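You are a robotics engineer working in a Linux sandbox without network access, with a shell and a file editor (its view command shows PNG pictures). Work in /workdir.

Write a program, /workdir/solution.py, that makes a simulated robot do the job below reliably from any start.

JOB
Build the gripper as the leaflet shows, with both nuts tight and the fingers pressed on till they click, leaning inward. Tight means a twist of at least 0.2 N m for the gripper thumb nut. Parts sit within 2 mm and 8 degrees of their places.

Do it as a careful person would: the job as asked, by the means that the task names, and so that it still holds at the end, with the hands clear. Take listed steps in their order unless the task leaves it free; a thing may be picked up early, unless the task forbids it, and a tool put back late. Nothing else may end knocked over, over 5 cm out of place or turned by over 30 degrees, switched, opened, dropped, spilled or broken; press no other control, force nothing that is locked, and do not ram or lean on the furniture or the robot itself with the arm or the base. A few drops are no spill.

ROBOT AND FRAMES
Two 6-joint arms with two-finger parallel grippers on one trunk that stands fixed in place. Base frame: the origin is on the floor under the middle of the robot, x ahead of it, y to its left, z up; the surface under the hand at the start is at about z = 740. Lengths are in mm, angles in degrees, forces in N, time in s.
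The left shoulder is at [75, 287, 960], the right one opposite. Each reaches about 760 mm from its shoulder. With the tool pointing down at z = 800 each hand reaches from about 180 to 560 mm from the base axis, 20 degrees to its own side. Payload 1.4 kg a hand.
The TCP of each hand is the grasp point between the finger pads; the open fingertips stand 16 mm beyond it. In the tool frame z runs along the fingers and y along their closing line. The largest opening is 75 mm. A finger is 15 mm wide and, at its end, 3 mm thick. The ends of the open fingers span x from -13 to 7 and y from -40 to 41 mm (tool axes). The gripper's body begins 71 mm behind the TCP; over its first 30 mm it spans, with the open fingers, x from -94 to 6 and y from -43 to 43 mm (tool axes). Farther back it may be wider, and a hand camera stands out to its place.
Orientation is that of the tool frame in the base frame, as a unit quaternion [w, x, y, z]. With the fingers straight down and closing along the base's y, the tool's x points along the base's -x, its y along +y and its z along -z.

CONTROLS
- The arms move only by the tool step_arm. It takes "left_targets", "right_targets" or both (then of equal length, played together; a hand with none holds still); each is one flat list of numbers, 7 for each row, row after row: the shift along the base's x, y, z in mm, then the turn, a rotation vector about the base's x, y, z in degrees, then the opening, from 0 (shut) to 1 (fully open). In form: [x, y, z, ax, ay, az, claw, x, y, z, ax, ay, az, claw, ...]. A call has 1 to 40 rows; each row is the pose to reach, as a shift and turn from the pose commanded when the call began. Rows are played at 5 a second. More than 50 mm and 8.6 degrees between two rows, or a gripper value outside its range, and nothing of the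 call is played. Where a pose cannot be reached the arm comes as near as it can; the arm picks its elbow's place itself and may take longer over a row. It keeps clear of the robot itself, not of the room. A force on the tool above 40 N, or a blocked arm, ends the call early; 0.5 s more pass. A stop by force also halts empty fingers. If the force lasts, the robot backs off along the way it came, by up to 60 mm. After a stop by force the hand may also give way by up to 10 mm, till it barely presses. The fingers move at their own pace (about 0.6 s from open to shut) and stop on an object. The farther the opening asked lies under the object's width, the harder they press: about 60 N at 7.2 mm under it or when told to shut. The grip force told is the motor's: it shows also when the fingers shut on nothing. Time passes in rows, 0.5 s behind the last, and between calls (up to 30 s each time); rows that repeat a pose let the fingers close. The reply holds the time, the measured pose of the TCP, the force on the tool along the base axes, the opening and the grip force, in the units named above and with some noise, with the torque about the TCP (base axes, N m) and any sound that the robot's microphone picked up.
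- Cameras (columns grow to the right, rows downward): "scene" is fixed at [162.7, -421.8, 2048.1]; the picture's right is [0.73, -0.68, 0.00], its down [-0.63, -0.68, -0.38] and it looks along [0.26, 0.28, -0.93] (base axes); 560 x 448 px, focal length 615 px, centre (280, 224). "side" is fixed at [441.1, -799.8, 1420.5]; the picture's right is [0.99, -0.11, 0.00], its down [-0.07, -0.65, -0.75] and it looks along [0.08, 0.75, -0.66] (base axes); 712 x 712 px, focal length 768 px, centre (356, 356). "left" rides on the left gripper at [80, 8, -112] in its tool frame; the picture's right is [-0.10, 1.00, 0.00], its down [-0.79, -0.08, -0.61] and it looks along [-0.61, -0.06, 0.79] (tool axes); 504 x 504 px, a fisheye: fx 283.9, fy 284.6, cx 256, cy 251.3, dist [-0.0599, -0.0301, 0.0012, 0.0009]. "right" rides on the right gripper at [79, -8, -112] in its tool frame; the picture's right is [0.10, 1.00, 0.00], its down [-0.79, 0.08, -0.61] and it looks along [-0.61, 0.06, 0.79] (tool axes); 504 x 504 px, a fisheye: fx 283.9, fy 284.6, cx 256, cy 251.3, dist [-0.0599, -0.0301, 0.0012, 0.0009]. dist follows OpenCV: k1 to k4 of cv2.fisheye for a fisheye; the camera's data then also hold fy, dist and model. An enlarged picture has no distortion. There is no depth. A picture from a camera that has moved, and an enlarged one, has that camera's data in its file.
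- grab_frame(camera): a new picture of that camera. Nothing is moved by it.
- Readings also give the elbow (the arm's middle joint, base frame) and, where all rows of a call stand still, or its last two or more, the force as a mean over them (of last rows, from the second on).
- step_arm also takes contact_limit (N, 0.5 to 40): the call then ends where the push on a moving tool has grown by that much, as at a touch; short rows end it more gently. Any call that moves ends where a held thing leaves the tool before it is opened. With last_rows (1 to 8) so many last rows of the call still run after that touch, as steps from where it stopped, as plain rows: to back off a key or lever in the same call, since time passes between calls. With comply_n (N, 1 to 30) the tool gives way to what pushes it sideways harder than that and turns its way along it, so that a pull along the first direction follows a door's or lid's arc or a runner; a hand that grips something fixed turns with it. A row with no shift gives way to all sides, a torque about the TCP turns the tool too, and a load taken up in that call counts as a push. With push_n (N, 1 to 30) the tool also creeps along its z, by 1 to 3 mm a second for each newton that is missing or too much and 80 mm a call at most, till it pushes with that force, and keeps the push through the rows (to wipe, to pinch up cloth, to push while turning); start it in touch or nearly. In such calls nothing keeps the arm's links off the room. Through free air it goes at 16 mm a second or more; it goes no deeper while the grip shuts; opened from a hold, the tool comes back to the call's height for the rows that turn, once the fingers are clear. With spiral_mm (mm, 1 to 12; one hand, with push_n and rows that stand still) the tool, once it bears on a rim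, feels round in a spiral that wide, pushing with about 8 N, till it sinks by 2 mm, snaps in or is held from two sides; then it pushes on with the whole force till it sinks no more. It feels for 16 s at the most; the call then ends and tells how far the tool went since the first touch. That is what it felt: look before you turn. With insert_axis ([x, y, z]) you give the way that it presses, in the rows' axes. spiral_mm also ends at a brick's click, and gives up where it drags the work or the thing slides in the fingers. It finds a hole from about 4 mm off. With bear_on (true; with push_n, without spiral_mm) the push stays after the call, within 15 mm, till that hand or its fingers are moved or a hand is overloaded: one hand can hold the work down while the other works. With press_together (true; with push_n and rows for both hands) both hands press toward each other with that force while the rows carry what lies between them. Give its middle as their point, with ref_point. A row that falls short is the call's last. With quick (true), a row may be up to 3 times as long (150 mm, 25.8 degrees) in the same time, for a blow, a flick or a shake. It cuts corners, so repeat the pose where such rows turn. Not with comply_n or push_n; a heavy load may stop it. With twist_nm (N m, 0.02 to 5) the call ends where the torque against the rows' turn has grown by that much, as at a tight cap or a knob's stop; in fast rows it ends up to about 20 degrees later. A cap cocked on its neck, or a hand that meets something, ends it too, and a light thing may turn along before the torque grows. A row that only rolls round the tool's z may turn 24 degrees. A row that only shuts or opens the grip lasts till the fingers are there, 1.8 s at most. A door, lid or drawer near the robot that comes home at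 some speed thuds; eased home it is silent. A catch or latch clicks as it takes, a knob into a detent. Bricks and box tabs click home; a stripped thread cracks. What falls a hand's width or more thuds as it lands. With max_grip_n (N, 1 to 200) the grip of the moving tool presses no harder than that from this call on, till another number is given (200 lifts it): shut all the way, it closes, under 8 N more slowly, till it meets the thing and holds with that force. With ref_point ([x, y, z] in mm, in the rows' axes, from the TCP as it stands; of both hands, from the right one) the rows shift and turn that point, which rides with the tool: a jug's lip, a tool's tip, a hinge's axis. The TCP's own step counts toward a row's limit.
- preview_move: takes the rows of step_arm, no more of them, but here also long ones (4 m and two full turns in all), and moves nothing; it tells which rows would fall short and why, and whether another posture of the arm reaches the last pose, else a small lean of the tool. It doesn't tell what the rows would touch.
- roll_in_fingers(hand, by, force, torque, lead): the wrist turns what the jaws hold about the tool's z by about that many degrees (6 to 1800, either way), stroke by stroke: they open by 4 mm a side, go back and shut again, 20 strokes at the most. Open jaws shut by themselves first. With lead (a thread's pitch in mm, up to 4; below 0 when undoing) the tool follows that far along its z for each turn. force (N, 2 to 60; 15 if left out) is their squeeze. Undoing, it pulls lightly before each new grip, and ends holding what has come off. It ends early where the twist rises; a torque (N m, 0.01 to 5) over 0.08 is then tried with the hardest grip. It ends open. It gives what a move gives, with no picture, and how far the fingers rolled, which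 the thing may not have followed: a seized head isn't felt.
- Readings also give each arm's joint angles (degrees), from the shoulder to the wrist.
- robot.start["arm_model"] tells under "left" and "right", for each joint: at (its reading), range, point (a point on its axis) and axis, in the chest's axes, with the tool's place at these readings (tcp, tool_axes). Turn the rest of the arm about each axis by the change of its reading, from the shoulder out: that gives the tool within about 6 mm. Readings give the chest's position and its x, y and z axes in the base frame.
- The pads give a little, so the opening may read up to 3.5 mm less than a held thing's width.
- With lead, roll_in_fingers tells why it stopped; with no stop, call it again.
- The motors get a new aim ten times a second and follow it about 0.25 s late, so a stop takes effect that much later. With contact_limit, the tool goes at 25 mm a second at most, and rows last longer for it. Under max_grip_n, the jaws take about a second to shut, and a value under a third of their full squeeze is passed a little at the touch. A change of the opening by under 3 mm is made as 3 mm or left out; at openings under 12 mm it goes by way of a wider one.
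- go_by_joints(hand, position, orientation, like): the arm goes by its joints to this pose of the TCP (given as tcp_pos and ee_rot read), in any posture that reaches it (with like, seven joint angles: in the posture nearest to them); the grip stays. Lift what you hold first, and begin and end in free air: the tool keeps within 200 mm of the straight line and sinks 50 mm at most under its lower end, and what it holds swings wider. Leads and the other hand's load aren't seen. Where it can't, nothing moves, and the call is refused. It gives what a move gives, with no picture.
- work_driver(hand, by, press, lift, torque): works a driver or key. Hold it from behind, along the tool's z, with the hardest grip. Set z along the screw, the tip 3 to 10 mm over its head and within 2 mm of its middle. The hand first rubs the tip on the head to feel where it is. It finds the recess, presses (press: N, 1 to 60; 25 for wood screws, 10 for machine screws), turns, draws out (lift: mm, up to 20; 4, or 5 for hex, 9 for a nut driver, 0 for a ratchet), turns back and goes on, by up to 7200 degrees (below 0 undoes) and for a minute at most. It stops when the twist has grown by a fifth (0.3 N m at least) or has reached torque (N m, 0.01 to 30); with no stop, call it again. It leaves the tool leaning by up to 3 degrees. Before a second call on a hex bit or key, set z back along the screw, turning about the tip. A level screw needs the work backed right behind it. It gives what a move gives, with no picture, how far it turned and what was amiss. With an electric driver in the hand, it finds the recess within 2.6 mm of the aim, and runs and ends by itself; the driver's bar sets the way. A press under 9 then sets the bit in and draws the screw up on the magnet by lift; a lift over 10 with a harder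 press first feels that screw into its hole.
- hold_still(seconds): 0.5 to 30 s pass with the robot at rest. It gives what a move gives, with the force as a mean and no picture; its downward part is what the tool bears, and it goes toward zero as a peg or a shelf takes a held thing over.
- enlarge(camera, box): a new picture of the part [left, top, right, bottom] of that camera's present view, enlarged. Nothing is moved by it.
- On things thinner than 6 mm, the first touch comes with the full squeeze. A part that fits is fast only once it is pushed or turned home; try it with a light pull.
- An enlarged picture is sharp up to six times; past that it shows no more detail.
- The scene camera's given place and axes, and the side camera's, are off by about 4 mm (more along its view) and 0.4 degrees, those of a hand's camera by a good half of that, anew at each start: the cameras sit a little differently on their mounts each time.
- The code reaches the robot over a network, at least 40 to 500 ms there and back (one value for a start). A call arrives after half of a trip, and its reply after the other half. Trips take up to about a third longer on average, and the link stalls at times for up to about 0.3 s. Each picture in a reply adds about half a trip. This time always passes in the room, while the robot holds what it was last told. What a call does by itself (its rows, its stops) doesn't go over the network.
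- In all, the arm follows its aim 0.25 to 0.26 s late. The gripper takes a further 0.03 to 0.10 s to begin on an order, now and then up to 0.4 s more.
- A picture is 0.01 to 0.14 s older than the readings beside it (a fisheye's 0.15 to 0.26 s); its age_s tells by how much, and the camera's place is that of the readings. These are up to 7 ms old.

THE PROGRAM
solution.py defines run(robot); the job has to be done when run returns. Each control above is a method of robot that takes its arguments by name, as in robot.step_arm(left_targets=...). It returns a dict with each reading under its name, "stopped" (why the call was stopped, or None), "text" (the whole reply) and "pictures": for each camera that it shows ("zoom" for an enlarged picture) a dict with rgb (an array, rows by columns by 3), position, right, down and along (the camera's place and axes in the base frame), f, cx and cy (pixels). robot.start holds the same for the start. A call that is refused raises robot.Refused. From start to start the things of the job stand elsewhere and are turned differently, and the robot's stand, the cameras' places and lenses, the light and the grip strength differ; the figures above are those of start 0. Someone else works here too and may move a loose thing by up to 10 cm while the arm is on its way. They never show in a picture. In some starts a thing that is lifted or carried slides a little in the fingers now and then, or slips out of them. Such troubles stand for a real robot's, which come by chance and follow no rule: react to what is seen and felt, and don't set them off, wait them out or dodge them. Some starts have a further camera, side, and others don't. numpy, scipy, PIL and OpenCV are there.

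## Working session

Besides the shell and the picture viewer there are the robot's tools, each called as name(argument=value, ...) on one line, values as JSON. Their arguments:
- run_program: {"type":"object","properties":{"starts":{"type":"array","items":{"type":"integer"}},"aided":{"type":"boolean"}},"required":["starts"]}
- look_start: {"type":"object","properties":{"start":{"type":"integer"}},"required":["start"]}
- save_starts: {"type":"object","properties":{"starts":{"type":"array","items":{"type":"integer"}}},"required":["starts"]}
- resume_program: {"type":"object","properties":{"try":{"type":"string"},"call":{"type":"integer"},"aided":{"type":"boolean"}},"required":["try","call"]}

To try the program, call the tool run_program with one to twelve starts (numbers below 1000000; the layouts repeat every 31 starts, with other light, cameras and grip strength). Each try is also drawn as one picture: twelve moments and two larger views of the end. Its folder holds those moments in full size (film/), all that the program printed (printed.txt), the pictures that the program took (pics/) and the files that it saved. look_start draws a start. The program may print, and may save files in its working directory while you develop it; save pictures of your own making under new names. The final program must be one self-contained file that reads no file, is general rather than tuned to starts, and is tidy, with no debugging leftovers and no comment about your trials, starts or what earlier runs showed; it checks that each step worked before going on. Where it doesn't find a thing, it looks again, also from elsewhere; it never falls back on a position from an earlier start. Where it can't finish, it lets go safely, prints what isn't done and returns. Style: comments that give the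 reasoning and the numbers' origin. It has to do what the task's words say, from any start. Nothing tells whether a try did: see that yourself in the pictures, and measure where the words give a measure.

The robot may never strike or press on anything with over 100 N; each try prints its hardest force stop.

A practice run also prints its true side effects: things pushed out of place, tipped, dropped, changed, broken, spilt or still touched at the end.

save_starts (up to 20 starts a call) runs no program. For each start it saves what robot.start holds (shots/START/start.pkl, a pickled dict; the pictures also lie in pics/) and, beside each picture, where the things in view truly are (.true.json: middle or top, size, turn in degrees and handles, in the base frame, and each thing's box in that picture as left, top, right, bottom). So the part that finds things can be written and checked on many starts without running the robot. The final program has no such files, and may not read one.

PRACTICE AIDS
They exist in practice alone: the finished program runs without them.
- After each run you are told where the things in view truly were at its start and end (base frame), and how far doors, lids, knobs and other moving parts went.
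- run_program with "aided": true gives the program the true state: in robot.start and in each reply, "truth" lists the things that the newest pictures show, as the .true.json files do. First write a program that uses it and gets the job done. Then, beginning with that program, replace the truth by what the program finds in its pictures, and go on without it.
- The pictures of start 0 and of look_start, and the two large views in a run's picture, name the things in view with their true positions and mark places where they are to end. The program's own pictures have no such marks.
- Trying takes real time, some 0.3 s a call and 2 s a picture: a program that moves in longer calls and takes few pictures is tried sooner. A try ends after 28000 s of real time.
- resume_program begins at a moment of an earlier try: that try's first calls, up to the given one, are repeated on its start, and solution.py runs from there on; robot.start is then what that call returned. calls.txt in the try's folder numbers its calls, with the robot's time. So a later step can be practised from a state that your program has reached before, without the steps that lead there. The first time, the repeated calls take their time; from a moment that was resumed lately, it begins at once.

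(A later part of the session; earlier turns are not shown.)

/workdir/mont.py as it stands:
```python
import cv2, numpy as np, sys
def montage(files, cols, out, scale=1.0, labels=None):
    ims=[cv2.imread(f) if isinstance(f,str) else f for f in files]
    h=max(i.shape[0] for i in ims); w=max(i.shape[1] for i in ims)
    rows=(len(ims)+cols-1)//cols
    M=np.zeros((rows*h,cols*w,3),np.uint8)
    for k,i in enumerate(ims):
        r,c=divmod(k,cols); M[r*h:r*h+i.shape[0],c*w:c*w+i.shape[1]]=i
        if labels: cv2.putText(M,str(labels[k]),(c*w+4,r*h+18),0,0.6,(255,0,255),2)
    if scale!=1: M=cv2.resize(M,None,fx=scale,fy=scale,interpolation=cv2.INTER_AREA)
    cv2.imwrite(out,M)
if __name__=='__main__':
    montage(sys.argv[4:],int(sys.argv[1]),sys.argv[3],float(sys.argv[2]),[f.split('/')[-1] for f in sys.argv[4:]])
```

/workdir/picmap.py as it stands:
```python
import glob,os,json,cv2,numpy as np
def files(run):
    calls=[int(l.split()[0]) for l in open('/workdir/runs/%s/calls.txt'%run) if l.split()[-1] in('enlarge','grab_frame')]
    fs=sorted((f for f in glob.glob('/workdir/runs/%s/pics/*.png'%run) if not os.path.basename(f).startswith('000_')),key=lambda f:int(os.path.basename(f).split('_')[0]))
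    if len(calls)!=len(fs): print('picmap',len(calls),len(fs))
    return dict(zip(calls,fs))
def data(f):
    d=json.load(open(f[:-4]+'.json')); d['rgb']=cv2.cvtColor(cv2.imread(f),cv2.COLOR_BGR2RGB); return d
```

```bash
cd /workdir; cat src/l_find.py
```

```text
from k_skill import *
# ---------------------------------------------------------------------------------------------
# Finding things anew: by their colours and outlines in a view of the table from above, and then
# by their edges
# ---------------------------------------------------------------------------------------------
MAT_COLOUR = np.array([-0.41, 0.12, -0.31])      # red, blue and brightness, as TopView.paint has them
PAINTS = {"body": "light", "servo": "dark", "spacer": "brass", "frame": "blue", "pinion": "brass",
          "slider": "light", "cover": "dark", "nut": "brass", "finger": "light", "tip": "orange"}


class TopView:
    """Pictures of one camera, thrown onto the table's plane. Rows run along x, columns along y."""

    def __init__(self, camera, pictures, low, high, pitch, farthest=np.inf):
        self.eye, self.low, self.pitch = camera[:3, 3], np.array(low, float), pitch
        cells = np.stack(np.meshgrid(*(np.arange(n) for n in (high - self.low) / pitch), indexing="ij"), -1)
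        self.points = self.point(cells)
        self.rgb, self.seen = np.zeros(self.points.shape, np.float32), np.zeros(cells.shape[:2], bool)
        ahead = apply(inv(camera), self.points)
        for picture in pictures:
            pixels = picture.project(ahead)
            shown = picture.shows(pixels, 2) & (ahead[..., 2] > 20) & (np.linalg.norm(ahead, axis=-1) < farthest)
            smooth = cv2.GaussianBlur(picture.rgb.astype(np.float32), (0, 0), 0.7)
            self.rgb[shown] = cv2.remap(smooth, pixels.astype(np.float32), None, cv2.INTER_LINEAR)[shown]
            self.seen |= shown
        # The mat is green; all else here is grey or has at least as much red as green, or is blue.
        r, g, b = np.moveaxis(self.rgb + 1, -1, 0)
        self.is_mat = self.seen & (g - r > 0.08 * (r + g + b)) & (b < 1.3 * g)

    def point(self, cell):
        flat = self.low + self.pitch * np.asarray(cell, float)
        return np.concatenate([flat, np.full(flat.shape[:-1] + (1,), MAT_Z + TRAY_FLOOR)], -1)

    def cells(self, points):
        """Where points of the room show."""
        flat = self.eye[:2] + (points[:, :2] - self.eye[:2]) * (
            (self.eye[2] - MAT_Z - TRAY_FLOOR) / (self.eye[2] - points[:, 2:]))
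        return (flat - self.low) / self.pitch

    def outline(self, parts, first=(0, 0), size=None):
        """For each cell of the view, or of a window in it, which of some (shape, pose) covers it:
        the uppermost, counted from 1."""
        covered = np.zeros(self.seen.shape if size is None else size, np.uint8)
        solids = [(number, apply(place, solid.corners))
                  for number, (shape, place) in enumerate(parts, 1) for solid in shape.solids]
        for number, corners in sorted(solids, key=lambda solid: solid[1][:, 2].max()):
            cells = np.round(16 * (self.cells(corners) - first)[:, ::-1]).astype(np.int32)
            cv2.fillConvexPoly(covered, cv2.convexHull(cells), number, shift=4)
        return covered

    def blank(self, cells, colours):
        """Takes these colours out of some cells and out of their next neighbours."""
        self.paints[(cv2.dilate(np.uint8(cells), np.ones((5, 5))) > 0) & np.isin(self.paints, colours)] = ""

    def paint(self, trays):
        """Sorts the cells by colour. Colours are taken as logarithms and against the trays' beige,
        which takes out the light and the camera's cast; the limits lie between the clusters that
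        the parts form in enlarged pictures."""
        r, g, b = np.moveaxis(np.log(self.rgb + 8), -1, 0)
        colours = np.stack([r - g, b - g, (r + g + b) / 3], -1)
        in_tray = self.seen & (self.outline([(tray.shape, tray.pose) for tray in trays]) > 0)
        colours -= np.median(colours[self.is_mat], 0) - MAT_COLOUR
        is_beige = in_tray & (np.abs(colours[..., :2]).max(-1) < 0.06)
        if is_beige.sum() > 2000:
            colours[..., :2] -= np.median(colours[is_beige], 0)[:2]
        red, blue, bright = np.moveaxis(colours, -1, 0)
        is_mat = (red < -0.22) & (blue < 0.3)
        greyness = blue + 0.3 * red      # nil for beige, for the mat and for blends of the two
        # The light falls off across the table; shadows are left out of the reckoning of that.
        is_plain = is_lit = self.seen & (is_mat | is_beige & (greyness < 0.02))
        plain = bright - MAT_COLOUR[2] * is_mat
        for _ in range(3):
            total, share = (cv2.blur(np.float32(v * is_lit), (201, 201)) for v in (plain, 1))
            light = total / np.maximum(share, 0.01)
            is_lit = is_plain & (plain > light - 0.05)
        bright = bright - light
        rules = {"blue": blue > 0.3,
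                 "mat": is_mat,
                 "brass": (blue < -0.2) & (red < -0.55 * blue),
                 "orange": (blue < -0.2) & (red < -1.8 * blue),
                 "dark": (red > 0.15) | (bright < -0.5) & (greyness > 0.03),
                 "light": (greyness > 0.035) | (bright > 0.12) & (greyness > 0.015) | ~in_tray}
        self.paints = np.select([~self.seen, *rules.values()], ["", *rules], "beige")


def guess_trays(onlooker, picture):
    """The two places where a tray's outline is best filled with something else and ringed by mat."""
    view = TopView(onlooker.camera.pose, [picture], (250, -800), (850, 800), 4.0)
    other = (view.seen * (1 - 2.0 * view.is_mat)).astype(np.float32)
    offsets = np.stack(np.meshgrid(*[np.arange(-38, 39) * view.pitch] * 2, indexing="ij"), -1)
    yaws, scores = np.arange(-99, -80, 3.0), []
    for yaw in yaws:
        outside = (np.abs(offsets @ rot(Z * yaw)[:2, :2]) - SHAPES["tray"].half[:2]).max(-1)
        pattern = np.where(np.abs(outside) < 14, -np.sign(outside), 0.2 * (outside < 0))
        scores.append(cv2.filter2D(other, -1, pattern.astype(np.float32), borderType=cv2.BORDER_CONSTANT))
    # The trays stand on the mat between the robot's stand and the leaflet.
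    scores, places = np.array(scores) - 1e4 * (np.abs(view.points[..., 0] - 500) > 130), []
    for _ in range(2):
        k, *cell = np.unravel_index(scores.argmax(), scores.shape)
        places.append(level(*view.point(cell)[:2], MAT_Z, yaws[k]))
        scores[:, np.linalg.norm(view.points - view.point(cell), axis=-1) < 400] = -1e5
    return sorted(places, key=lambda place: -place[1, 3])



def colours_of(scene, thing):
    return [PAINTS[t.name] for t in (thing, *scene.children(thing))]


def ground(scene, view, cell, name):
    """The point under a part whose middle shows in that cell: on the table, or on what is built."""
    far = view.point(cell)
    way = (view.eye - far) / (view.eye - far)[2]
    if not scene.body.is_lost:
        points = far + np.arange(90, 10, -0.5)[:, None] * way - 8 * Z
        hits = np.any([shape.contains(apply(inv(place), points))
                       for shape, place in scene.shapes_of(scene.body, scene.body.pose)], 0)
        if hits.any():
            return points[hits.argmax()]
    return far + way * (scene.floor(far + 8 * way, name) - far[2])


def outline_matches(scene, view, thing, patch):
    """The ways in which the thing may lie in a patch of cells, as (score, pose). The score is near
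    1 where its outline is filled with its colour, has none of that round it and covers the patch."""
    cells = np.argwhere(patch)
    middle = ground(scene, view, cells.mean(0), thing.name)
    reach = int(2 * thing.shape.radius / view.pitch) + 30
    first, last = cells.min(0) - reach, cells.max(0) + reach + 1
    paints, patch = (np.pad(a, reach)[first[0] + reach:last[0] + reach, first[1] + reach:last[1] + reach]
                     for a in (view.paints, patch))
    own = np.isin(paints, colours_of(scene, thing))
    # A slider's shaded sides look like the tray.
    filling = own - 0.6 * (paints == "mat") - (0.1 if thing.name == "slider" else 0.6) * (paints == "beige")
    found = []
    for rest in thing.kind.rests[:1 if thing is scene.body else None]:
        period = 360 / sum((rest @ alike @ inv(rest))[2, 2] > 0.99 for alike in thing.kind.alike)
        ring = []
        for yaw in np.arange(0, period, min(200 / thing.shape.radius, 7.5) if period > 20 else period):
            place = level(*middle, yaw) @ rest
            parts = scene.shapes_of(thing, place)
            spread = view.cells(np.vstack([apply(at, shape.corners) for shape, at in parts]))
            corner, size = np.floor(spread.min(0)).astype(int) - 5, np.ptp(spread, axis=0).astype(int) + 12
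            inside = np.float32(view.outline(parts, corner, np.minimum(size, last - first)) > 0)
            if not 0.3 * inside.sum() < len(cells) < 5 * inside.sum():
                continue
            around = cv2.dilate(inside, np.ones((9, 9))) - cv2.dilate(inside, np.ones((3, 3)))
            filled, spilled, covered = (cv2.matchTemplate(np.float32(values), pattern, cv2.TM_CCORR)
                                        for values, pattern in ((filling, inside), (own, around), (patch, inside)))
            scores = 0.6 * (filled - 0.7 * spilled) / inside.sum() + 0.4 * covered / len(cells)
            best = np.unravel_index(scores.argmax(), scores.shape)
            # The nearer a part is to the eye, the less it has to move for a cell.
            nearness = (view.eye - apply(place, thing.shape.middle))[2] / (view.eye[2] - MAT_Z - TRAY_FLOOR)
            ring.append((scores.max(), shifted(place, np.r_[first + best - corner, 0] * view.pitch * nearness)))
        peaks = [match for k, match in enumerate(ring)
                 if match[0] >= max(ring[k - 1][0], ring[(k + 1) % len(ring)][0], 0.4)]
        found += sorted(peaks, key=lambda match: -match[0])[:int(np.ceil(period / 70))]
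    return found


def examine(scene, viewer, view, things, patch):
    """What a patch may be. Tells an enlarged picture of it, and for some names (merit, pose)."""
    matches = [(score, thing, place) for thing in things
               for score, place in outline_matches(scene, view, thing, patch)]
    if not matches:
        return None, {}
    matches.sort(key=lambda match: -match[0])
    top, thing, place = matches[0]
    middle, radius = apply(place, thing.shape.middle), thing.shape.radius
    picture = viewer.zoom(middle + (radius + 12) * np.vstack([np.eye(3), -np.eye(3)]))
    merits = {}
    for score, thing, place in matches[:16]:
        if score > top - 0.25 and norm(apply(place, thing.shape.middle) - middle) < radius:
            axes = carried(pose(turn=place[:3, :3].T))
            doubt = axes @ doubts(2, 2, 0.3, 0.3, 0.3, 200 / thing.shape.radius) @ axes.T
            fit = locate([picture], inv(viewer.camera.pose) @ place, scene.shapes_of(thing, np.eye(4)),
                         [], doubt, thing.shape.middle)
            note("    hyp", thing.name, score, fit.quality, fit.count, place[:3, 3], place[2, :3], yaw_of(place))
            # Where it is hard to tell, a part is taken to stand upright, as nearly all come.
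            merit = fit.quality + 0.5 * score + 0.05 * (place[2, 2] > 0.99)
            if fit.quality > 0.4 and merit > merits.get(thing.name, (0.8,))[0]:
                merits[thing.name] = merit, viewer.camera.pose @ fit.where
    return picture, merits


def search(scene, viewer, view):
    """Looks for the lost parts among the patches of colour that no known thing accounts for."""
    if view.is_mat.sum() < 2000:
        return
    view.paint(scene.trays)
    known = [thing for thing in scene.things if not (thing.parent is scene.body and scene.body.is_lost)]
    expected = np.array([""] + [PAINTS[thing.name] for thing in known])[
        view.outline([(thing.shape, thing.pose) for thing in known])]
    for colour in set(PAINTS.values()):
        view.blank(expected == colour, [colour])
    lost, sites = scene.lost, []
    for colour in dict.fromkeys(PAINTS[thing.name] for thing in lost):
        things = {thing.name: thing for thing in lost if PAINTS[thing.name] == colour}
        colours = [c for thing in things.values() for c in colours_of(scene, thing)]
        tried = np.zeros(view.seen.shape, bool)
        for _ in range(25):
            left = cv2.medianBlur(np.uint8(np.isin(view.paints, colours) & ~tried), 3)
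            left = cv2.morphologyEx(left, cv2.MORPH_OPEN, np.ones((3, 3)))
            count, labels, stats, _ = cv2.connectedComponentsWithStats(left)
            areas = stats[1:, cv2.CC_STAT_AREA] * view.pitch ** 2
            if count < 2 or areas.max() < 70:      # a third of what a spacer covers
                break
            patch = labels == areas.argmax() + 1
            note("  patch", colour, areas.max(), view.point(np.argwhere(patch).mean(0)))
            picture, merits = examine(scene, viewer, view, things.values(), patch)
            if merits:
                sites.append((picture, merits))
                name = max(merits, key=lambda name: merits[name][0])
                view.blank(view.outline(scene.shapes_of(things[name], merits[name][1])), ["light", "dark", *colours])
            else:
                tried |= patch
    worth = np.array([[merits.get(thing.name, (0,))[0] for _, merits in sites] for thing in lost])
    for row, column in zip(*linear_sum_assignment(worth, maximize=True)) if sites else ():
        if worth[row, column]:
            thing, (picture, merits) = lost[row], sites[column]
            place = merits[thing.name][1]
            foot = apply(place, thing.shape.corners)[:, 2].min()
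            is_raised = foot > MAT_Z + 16
            floor = foot if is_raised else scene.floor(apply(place, thing.shape.middle), thing.name)
            thing.lay(resting(thing, place, floor), 15, 4)
            thing.blur(is_raised * thing.in_own_axes(doubts(0, 0, 2, 4, 4, 0), place[:3, 3]))
            if not scene.measure(viewer.camera, [picture], thing, scene.children(thing)):
                thing.lose()
            note("FOUND", thing.name, worth[row, column], thing.pose[:3, 3], thing.pose[2, :3], yaw_of(thing.pose))


def table_of(scene):
    """The corners of the part of the mat on which things may lie."""
    middle = np.mean([tray.pose[1, 3] for tray in scene.trays])
    return np.array([200, middle - 560]), np.array([690, middle + 560])


def search_from_hand(scene, arm):
    view = TopView(arm.camera.pose, [arm.shoot()], *table_of(scene), 1.0, farthest=520)
    search(scene, arm, view)


def viewpoint(arm, point, height, unlike=None):
    """The easiest upright tool pose over a point, turned well away from another pose if so asked."""
    tools = np.array([within_reach(arm, level(*point[:2], height, yaw) @ pose(turn=rot(Y * 180)))
                      for yaw in range(0, 360, 15)])
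    costs = arm.strain(tools) + np.linalg.norm(tools[:, :2, 3] - point[:2], axis=1) / 10
    heading = arm.pose[:3, 0] if unlike is None else -unlike[:3, 0]
    costs -= 2 * tools[:, :3, 0] @ heading
    return tools[costs.argmin()] if np.isfinite(costs.min()) else None


def find_trays(scene):
    for onlooker in scene.onlookers:
        if any(tray.is_lost for tray in scene.trays):
            for tray, place in zip(scene.trays, guess_trays(onlooker, onlooker.shoot())):
                if tray.is_lost:
                    tray.lay(place, 15, 3)
                    picture = onlooker.zoom(corners_of(tray, 20))
                    tray.is_lost = not scene.measure(onlooker.camera, [picture], tray, least=0.35)


def survey(scene):
    """Checks that all loose things lie where they are thought to, and looks for those that don't."""
    for arm in scene.arms:
        park(scene, arm)
    first = scene.onlookers[0]
    for thing in scene.trays + scene.children(None):
        if not thing.is_lost and not scene.measure(first.camera, [first.zoom(corners_of(thing, 25))], thing,
                                                   scene.children(thing), thing.sliding(4, 6), LEAST_QUALITY):
            thing.lose()
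    find_trays(scene)
    low, high = table_of(scene)
    points = np.array(list(product(*map(np.linspace, low, high, (25, 55)), [MAT_Z])))
    for onlooker in scene.onlookers:
        if scene.lost:
            search(scene, onlooker, TopView(onlooker.camera.pose, onlooker.tiles(points), low, high, 1.0))


def search_with_hands(scene):
    """From over the place where a lost part was last, and then from over all the table."""
    low, high = table_of(scene)
    last = [thing.pose[:2, 3] for thing in scene.lost if thing.pose[2, 3] > 0]
    for point in last + list(product((500, 300), np.linspace(low[1] + 200, high[1] - 200, 5))):
        arm = scene.arms[int(point[1] < 0)]
        tool = viewpoint(arm, np.array(point), 930)
        if scene.lost and tool is not None:
            park(scene, arm.other)
            travel(scene, arm, tool, MOST_OPENING)
            search_from_hand(scene, arm)
```

```bash
cd /workdir; python - <<'E'
from picmap import files
from mont import montage
import cv2
f=files('035_start1014')
ks=[k for k in f if 1020<=k<=1056]
print(ks)
fl=['runs/035_start1014/film/08_889s.png','runs/035_start1014/film/09_1099s.png']
print(cv2.imread(fl[0]).shape)
ims=[cv2.resize(cv2.imread(f[k]),(500,500)) for k in (1033,1037,1052,1055)]
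montage(ims,4,'pics/m.png',1.0,[1033,1037,1052,1055])
montage(fl,2,'pics/m2.png',1.0)
E
```

```text
[1030, 1033, 1037, 1052, 1054, 1055]
(400, 640, 3)
```

View /workdir/pics/m.png

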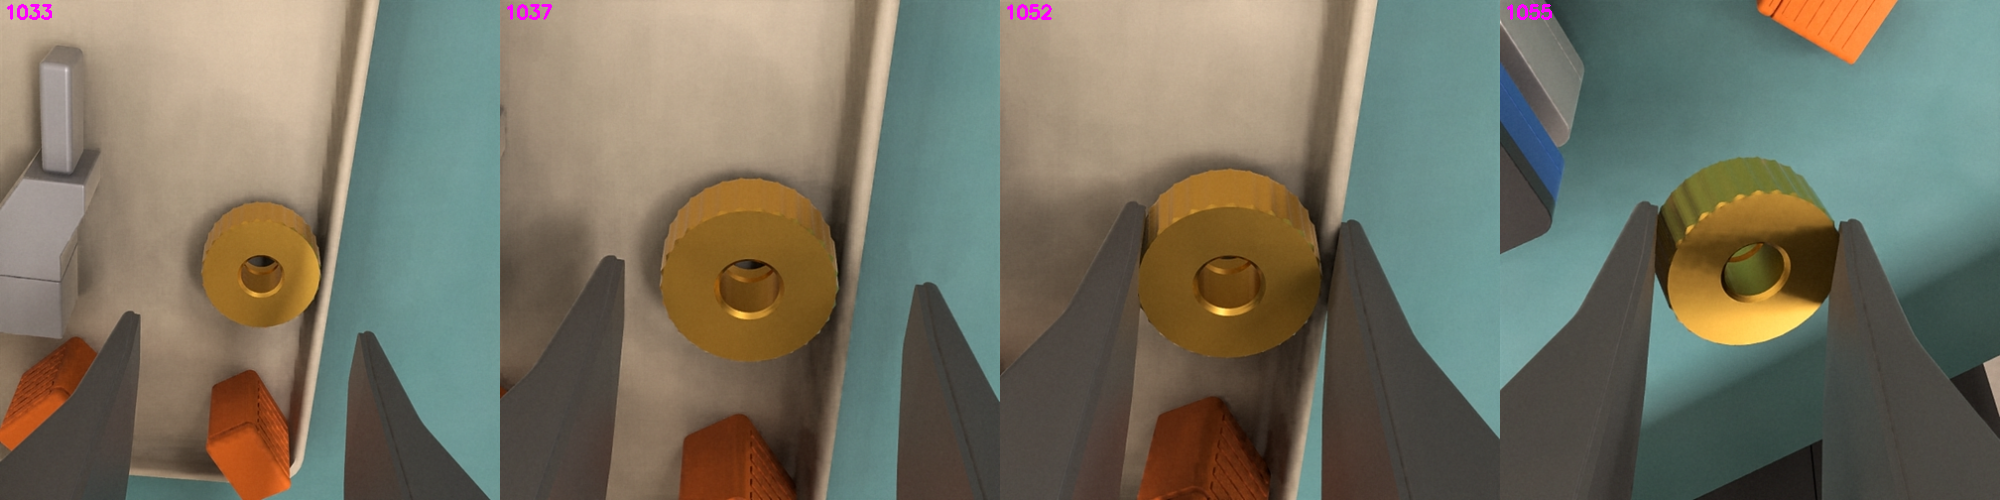

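View /workdir/pics/m2.png

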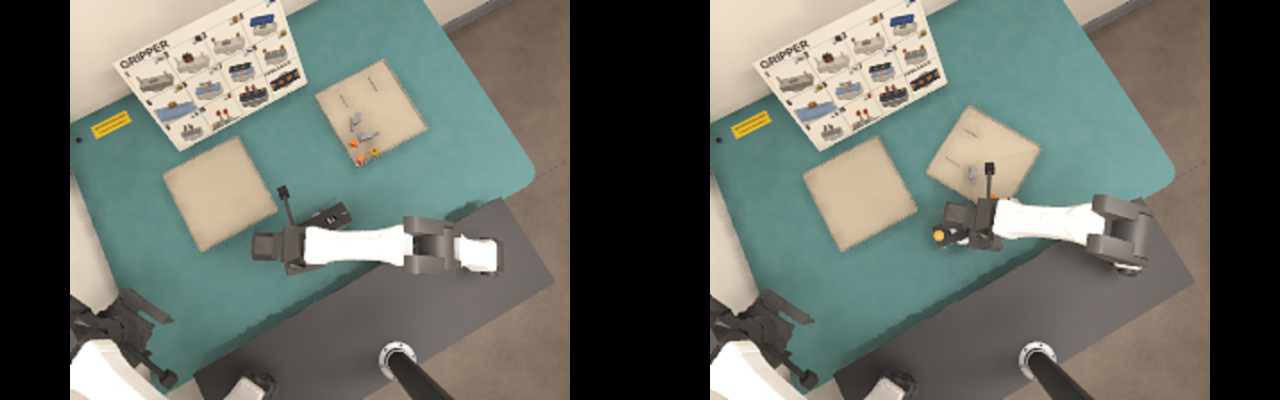

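```bash
cd /workdir; cat src/j_plan.py; cat src/h_grasp.py
```

```text
from i_scene import *
# ---------------------------------------------------------------------------------------------
# Planning: which hand takes a part how, and where it is put down on the way if it has to be
# regripped, turned over or passed to the other hand
# ---------------------------------------------------------------------------------------------
TRANSFER_COST = 12.0      # in the units of Arm.strain
SPOTS = [(x, side * y) for side in (1, -1) for x, y in ((340, 190), (310, 280), (345, 350))] \
    + [(450, 0)]
HAND_CORNERS = np.vstack([apply(place, shape.corners) for shape, place in hand_shapes(np.eye(4), 0)])
ON_JAW = np.arange(len(HAND_CORNERS)) < len(HAND_CORNERS) - len(PALM.corners) - len(CAMERA_ARM.corners)
HAND_BULK = np.array([*product((-94, -43, 8), (-50, 0, 50), (-62, -105)), *product((-26, 6), (-25, 25), [-20]),
                      *product((-94, -10), (-34, 34), (-150, -200)), *product((45, 104), (-24, 24), (-102, -137))])


def lowest(tools, openings):
    """The height of the hand's lowest corner, and of its lowest corner behind the jaws' ends."""
    up = tools[..., 2, :3]
    heights = up @ HAND_CORNERS.T - np.abs(up[..., 1:2]) * np.asarray(openings)[..., None] / 2 * ON_JAW
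    heights = heights + tools[..., 2, 3:]
    return heights.min(-1), heights[..., HAND_CORNERS[:, 2] < -40].min(-1)


def grazes(scene, thing, tools):
    """A quick test for many tool poses: whether the hand's bulk comes near the boxes round the
    other things, which are entered in a map of heights with cells of 10 mm."""
    heights, origin = np.zeros((100, 160)), np.array([0, -800])
    for other in scene.things:
        if other is not thing and other.parent is not thing:
            corners = apply(other.pose, other.shape.corners)
            (x0, y0), (x1, y1) = (np.clip((p[:2] - origin) // 10, 0, 160).astype(int)
                                  for p in (corners.min(0) - 15, corners.max(0) + 25))
            heights[x0:x1, y0:y1] = np.maximum(heights[x0:x1, y0:y1], corners[:, 2].max() + 15)
    x, y, z = np.moveaxis(tools[..., :3, :3] @ HAND_BULK.T + tools[..., :3, 3:], -2, 0)
    cells = [np.clip((p - first) // 10, 0, count - 1).astype(int)
             for p, first, count in zip((x, y), origin, heights.shape)]
    return (z < heights[cells[0], cells[1]]).any(-1)


def tilt_of(tools):
    return np.degrees(np.arccos(np.clip(-tools[..., 2, 2], -1, 1)))


def way_out(tool):
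    """Up, as nearly as the jaws can go without rubbing on what lies between them."""
    return unit(Z - tool[:3, 1] * tool[2, 1])


def posture_costs(arm, tools, widths, floor, rise, most_tilt=62):
    """What it costs to grip at these tool poses and to rise from there; inf where it can't be done."""
    costs = np.full(tools.shape[:-2], np.inf)
    ends, backs = lowest(tools, np.minimum(widths + 8, MOST_OPENING))
    tilts = tilt_of(tools)
    fine = (ends > floor + 0.9) & (backs > floor + 5) & (tilts < most_tilt + 0.5)
    raised = tools[fine]
    raised[:, 2, 3] += rise
    offsets = arm.offsets
    costs[fine] = (np.maximum(arm.strain(tools[fine], offsets), arm.strain(raised, offsets))
                   + tilts[fine] / 15 + np.maximum(floor + 2.2 - ends[fine], 0)
                   + np.maximum(floor + 12 - backs[fine], 0) / 3)
    return costs


def best_opening(tool, width, obstacles):
    """The opening that leaves the most room to both the part and its neighbours, and that room."""
    margins = [min(margin, (MOST_OPENING - width) / 2) for margin in (8, 5.5, 3.5, 2.5)]
    room, margin = -np.inf, None
    for trial in margins:
        if min(trial, 6) > room:
            left = min(trial, clearance(hand_shapes(tool, width + 2 * trial), obstacles, 6))
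            room, margin = max((room, margin), (left, trial), key=lambda pair: pair[0])
    return width + 2 * margin, room


def crowding(tool, width, obstacles):
    room = best_opening(tool, width, obstacles)[1]
    return np.inf if room < 0.8 else 1.5 * max(4.5 - room, 0) + 4 * max(2 - room, 0)


class Transfer:
    """One pick and place. alike is the turn that makes the thing's pose the one meant here; goal
    is the number of the goal that is reached, or None if the thing is only laid down, at place."""

    def __init__(self, thing, arm, alike, grasp, width, pinch, goal, place, cost):
        self.thing, self.arm, self.alike, self.grasp, self.width = thing, arm, alike, grasp, width
        self.pinch, self.axis = pinch
        self.goal, self.place, self.cost = goal, place, cost


def free_spots(scene, thing):
    room = Shape([cylinder(0, 0, 2 * max(thing.shape.radius, 45) + 20, 0, 60)], pitch=10)
    others = scene.obstacles(thing, *scene.children(thing))
    return [p for p in SPOTS if clearance([(room, level(*p, MAT_Z))], others, 1) > 0]


def waypoints(scene, thing, finishing):
    """For each arm and grasp: the least cost of going on by way of a free spot on the mat, and the
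    pose in which the part is then let go. finishing is the cost of going straight to the goal."""
    kind = thing.kind
    grasps, widths, costs, _, _, beside = kind.grasps
    spots = free_spots(scene, thing)
    # A round part on its side might roll away, so it is only ever stood on an end.
    rests = [rest for rest in kind.rests if not kind.is_round or abs(rest[2, 2]) > 0.9]
    rests = rests[:1] if scene.children(thing) else rests
    places = np.array([level(*spot, MAT_Z, yaw) @ rest
                       for spot in spots for rest in rests for yaw in range(0, 360, 15)])
    tools = places[:, None] @ grasps
    taking = np.array([posture_costs(arm, tools, widths, MAT_Z, 30) for arm in scene.arms])
    # Where the jaws reach under the part, it is let go up to 5 mm over the mat.
    drops = np.clip(MAT_Z + 2.2 - lowest(tools, np.minimum(widths + 8, MOST_OPENING))[0], 0, 5)
    tools[..., 2, 3] += drops
    laying = np.array([posture_costs(arm, tools, widths, MAT_Z, 30) for arm in scene.arms]) + drops
    is_barred = np.isfinite(np.minimum(taking, laying)).any(0)
    is_barred[is_barred] = grazes(scene, thing, tools[is_barred])
    taking[:, is_barred] = laying[:, is_barred] = np.inf
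    # A part that is let go 10 degrees off its rest drops onto it; some can't be turned over otherwise.
    choices = np.c_[np.arange(len(grasps)), beside]
    onward = np.full(finishing.shape, np.inf)
    for _ in range(3):
        rest_of_way = (taking + (costs + np.minimum(finishing, onward))[:, None]).min((0, 2))
        total = laying + rest_of_way[:, None] + TRANSFER_COST
        tipped = total.min(1)[:, choices] + [0, 8, 8]
        onward = tipped.min(2)
    used = choices[np.arange(len(grasps)), tipped.argmin(2)]
    where = np.take_along_axis(total.argmin(1), used, 1)
    return onward, tools[where, used] @ np.linalg.inv(grasps)


def plan(scene, thing, goals, rise):
    """The first transfer of the cheapest way to one of the goals, which are entered from rise mm
    above. None if there is no way."""
    kind, arms = thing.kind, scene.arms
    grasps, widths, costs, pinches, firm, _ = kind.grasps
    picks, puts = (thing.pose @ kind.alike)[:, None] @ grasps, np.array(goals)[:, None] @ grasps
    floor = scene.floor(apply(thing.pose, thing.shape.middle))
    picking = np.array([posture_costs(arm, picks, widths, floor, 25) for arm in arms]) + costs
    putting = np.array([posture_costs(arm, puts, widths, MAT_Z, rise + 15, kind.tilt) for arm in arms])
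    putting += np.where(firm, tilt_of(puts) / 8, np.inf)
    known = {}

    def checked(costs_of_arms, tools, which, grasp):
        """Adds the cost of nearness to other things, which takes time, and so only when asked."""
        key = (id(tools), which, grasp)
        if key in known:
            return True
        others = scene.obstacles(thing, *(scene.children(thing) if tools is puts else []))
        known[key] = crowding(tools[which, grasp], widths[grasp], others)
        costs_of_arms[:, which, grasp] += known[key]
        return False

    def cheapest(onward):
        while True:
            total = picking.min(1) + np.minimum(putting.min(1), onward)
            arm, grasp = np.unravel_index(total.argmin(), total.shape)
            if not np.isfinite(total[arm, grasp]):
                return None
            source, goal = picking[arm, :, grasp].argmin(), putting[arm, :, grasp].argmin()
            if putting[arm, goal, grasp] > onward[arm, grasp]:
                goal = None
            if checked(picking, picks, source, grasp) and (goal is None or checked(putting, puts, goal, grasp)):
                return total[arm, grasp], arm, source, grasp, goal

    best, places = cheapest(np.full((2, len(grasps)), np.inf)), None
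    if best is None or best[0] > TRANSFER_COST + 4:
        for arm, goal, grasp in np.argwhere(putting < putting.min() + 8)[:400]:
            checked(putting, puts, goal, grasp)
        onward, places = waypoints(scene, thing, putting.min(1))
        best = cheapest(onward)
    if best is None:
        return None
    cost, arm, source, grasp, goal = best
    return Transfer(thing, arms[arm], kind.alike[source], grasps[grasp], widths[grasp], pinches[grasp], goal,
                    places[arm, grasp] if goal is None else goals[goal], cost)


def within_reach(arm, tool):
    """The pose, drawn toward the shoulder as far as the elbow needs."""
    for _ in range(30):
        if arm.chain.inverse(tool)[1] - max(arm.offsets[2], 0) > 17:
            break
        tool = shifted(tool, 5 * unit((arm.chain.shoulder - tool[:3, 3]) * [1, 1, 0]))
    return tool


def travel(scene, arm, tool, opening=None, pace=1.0):
    """From free air to free air: up no higher than needed, so that a part that slips falls gently,
    over by the joints, and down."""
    held = scene.children(arm)
    load = [part for thing in held for part in scene.shapes_of(thing, thing.local)]
    obstacles = scene.obstacles(*held, *(part for thing in held for part in scene.children(thing)))
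    tops = [apply(place, shape.corners)[:, 2].max() for shape, place in obstacles]
    width = max(arm.width, opening or 0)

    def room(at, enough):
        shapes = hand_shapes(at, width) + [(shape, at @ place) for shape, place in load]
        low = min(apply(place, shape.corners)[:, 2].min() for shape, place in shapes)
        near = [obstacle for obstacle, top in zip(obstacles, tops) if top > low - enough]
        return min(low - MAT_Z - TRAY_FLOOR, clearance(shapes, near, enough))

    if arm.is_adrift:
        arm.renew_aim()
    start, least, best = arm.pose, 12.0, None
    lower, upper = sorted((start[2, 3], tool[2, 3]))
    for height in (lower, *(upper + 20 * np.arange(10))):
        ends = [within_reach(arm, shifted(p, Z * max(height - p[2, 3], 0))) for p in (start, tool)]
        first, last = (arm.joints_for(p) for p in ends)
        count = int(max(norm(gap(*ends)[:3]) / 12, np.abs(last - first).max() / 5)) + 2
        # At speed the tool strays some 8 mm from its path, and a held part may tip by as much; near
        # the ends it is slow and may have less room.
        lack = 0.0
        for share in sorted(np.linspace(0, 1, count + 1)[1:-1], key=lambda s: abs(s - 0.5)):
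            need = min(24 if held else 16, 7 + 3 * count * min(share, 1 - share))
            lack = max(lack, need - room(arm.links(first + (last - first) * share)[-1], need))
            if lack > least:
                break
        else:
            least, best = max(lack - 1, 0), (first, last, count)
        if lack == 0:
            break
    first, last, count = best or (first, last, count)
    goal = arm.joints_for(tool)
    easing = [first + (last - first) * s for s in (0.5 / count, 1 - 0.5 / count)]
    # A heavy load hangs some 25 mm under the aim, so the aim keeps its lead.
    lead = (arm.aim - arm.q) * (arm.load > 0)
    arm.play(lead + [first, first, *easing, last, last, (last + goal) / 2, goal], opening, pace, rest=1)


from g_arm import *
# ---------------------------------------------------------------------------------------------
# How each part can be held, how it can lie, and which of its poses look and fit alike
# ---------------------------------------------------------------------------------------------
MAT_Z = 740.0
LEANS = (0, 4, -4, 7, -7, 10, -10)


def turns(count, flip=False):
    about_z = [level(0, 0, 0, 360 * k / count) for k in range(count)]
    return about_z + [p @ pose(Z * flip, rot(X * 180)) for p in about_z if flip]


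class Kind:
    """A kind of part. Each hold is (point between two faces, closing axis, width, depths that the
    jaws' ends may reach beyond that point, leans of the closing axis, cost). force is the grip in N,
    tilt the most that the tool may be off the upright when the part is built in. The lesser holds
    are off its middle or weak, and only serve to move it."""

    def __init__(self, name, alike, weight_at, force, tilt, holds, lesser=(), mass=0.0):
        self.name, self.shape, self.alike, self.mass = name, SHAPES[name], np.array(alike), mass
        self.weight_at, self.force, self.tilt = np.array(weight_at, float), force, tilt
        self.holds, self.firm = holds + list(lesser), len(holds)
        self.is_round = len(alike) >= 16
        self._grasps = self._rests = None

    @property
    def grasps(self):
        """Tool poses in the part's frame, with their widths, costs, pinched points, firmness, and
        for each the two grasps that come 10 degrees further round (itself where there is none)."""
        if self._grasps is None:
            found, numbers = [], {}
            for hold, (point, axis, width, depths, leans, cost) in enumerate(self.holds):
                first = -Z if abs(axis @ Z) < 0.5 else X
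                for side, depth, lean, step in product((1, -1), depths, leans, range(36)):
                    along = rot(axis * 10 * step) @ first
                    turn = np.c_[np.cross(side * axis, along), side * axis, along]
                    straight = pose(point - turn @ [PAD_X, 0, JAW_END - depth], turn)
                    # With a lean, the higher jaw still has to reach that depth.
                    deeper = width / 2 * abs(np.tan(np.radians(lean)))
                    tool = turned(straight, turn[:, 0] * lean, np.array(point, float))
                    tool = shifted(tool, tool[:3, 2] * deeper)
                    if clearance(hand_shapes(straight, width + 7), [(self.shape, np.eye(4))], 2) >= 1.5:
                        numbers[hold, side, depth, lean, step] = len(found)
                        found.append((tool, width, cost + abs(lean) / 2 + depths.index(depth),
                                      (point, axis), hold < self.firm))
            beside = [[numbers.get((*key[:4], (key[4] + by) % 36), number) for by in (-1, 1)]
                      for key, number in numbers.items()]
            self._grasps = [np.array(column, float) for column in zip(*found)] + [np.array(beside)]
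        return self._grasps

    @property
    def rests(self):
        """The poses in which it lies still on z = 0, with its weight over the origin; upright first."""
        if self._rests is None:
            corners, self._rests = self.shape.corners, []
            downs = [-Z, Z] + ([X] if self.is_round else list(Solid(corners).normals))
            for down in downs:
                lie = Rotation.align_vectors([-Z], [down])[0].as_matrix()
                points = (corners - self.weight_at) @ lie.T
                foot = points[points[:, 2] < points[:, 2].min() + 0.05, :2]
                rolls = self.is_round and down is X
                if not rolls and (np.linalg.matrix_rank(foot - foot[0], 0.1) < 2
                                  or ConvexHull(foot).equations[:, 2].max() > 0.12 * points[:, 2].min()):
                    continue
                known = [(rest @ self.alike)[:, 2, :3] for rest in self._rests]
                if not any((ups @ lie[2]).max() > 0.999 for ups in known):
                    self._rests.append(pose(-lie @ self.weight_at - Z * points[:, 2].min(), lie))
        return self._rests


BETWEEN_TEETH = rot(Z * 11.25) @ Y
KINDS = {kind.name: kind for kind in (
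    Kind("body", turns(1), (0, 0, 22), 60, 35,
         [((0, 0, 26), Y, 58, (9, 5), LEANS, 0)], mass=0.85),
    Kind("servo", turns(1), (0, 0, 18), 30, 20,
         [((0, 0, 31), Y, 20, (3.5,), (0,), 0), ((0, 0, 31), X, 40, (3.5,), (0,), 3)],
         [((0, 0, 19), Y, 20, (5,), (0,), 2), ((0, 0, 19), X, 40, (5,), (0,), 3)]),
    Kind("spacer", turns(24, 12), (0, 0, 6), 25, 20,
         [((0, 0, 6), Y, 16, (3.5, 2), (0,), 0)]),
    Kind("frame", turns(2), (0, 0, 7), 40, 20,
         [((0, 0, 10), Y, 58, (6, 2), LEANS, 0)],
         [((0, y, 13), Y, 6.6, (4.5,), LEANS, 2) for y in (-25.7, 25.7)]),
    Kind("pinion", turns(16, 10), (0, 0, 5), 25, 20,
         [((0, 0, 5), BETWEEN_TEETH, 26.5, (2.5, 1), (0,), 0)]),
    Kind("slider", turns(1), (-13, 10, 8), 30, 20,
         [((0, 0, 25), Y, 12, (4.5,), (0,), 0), ((0, 0, 25), X, 10.8, (4.5,), (0,), 0)],
         [((0, 7, 5), Y, 30, (2.5,), (0,), 4), ((-22, 18, 5), Z, 10, (2,), (0,), 4)]),
    Kind("cover", turns(2), (0, 0, 2.9), 40, 10,
         [((0, 0, 2.9), Y, 58, (1.6,), LEANS[:3], 0)],
         [((0, 0, 2.9), Y, 58, (1.6,), LEANS[3:], 0)]
         + [((x, y, 2.9), Y, 21.5, (4, 1.6), LEANS, 2) for x in (-26.8, 26.8) for y in (-18.25, 18.25)]),
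    Kind("nut", turns(24), (0, 0, 8), 30, 1,
         [((0, 0, 9), Y, 25.3, (4.5,), (0,), 0)]),
    Kind("finger", turns(1), (-3, 0, 22), 50, 20,
         [((-5, 0, 28), Y, 20, (8,), (0,), 0)],
         [((-8, 0, 47), X, 6, (8, 4.5), (0,), 1), ((0, 0, 10), X, 18, (5,), (0,), 3)]),
    Kind("tip", turns(2), (0, 0, 14), 40, 20,
         [((0, 0, 16), Y, 21, (8, 4), (0,), 0), ((0, 0, 16), X, 13, (8, 4), (0,), 3)]),
)}
```

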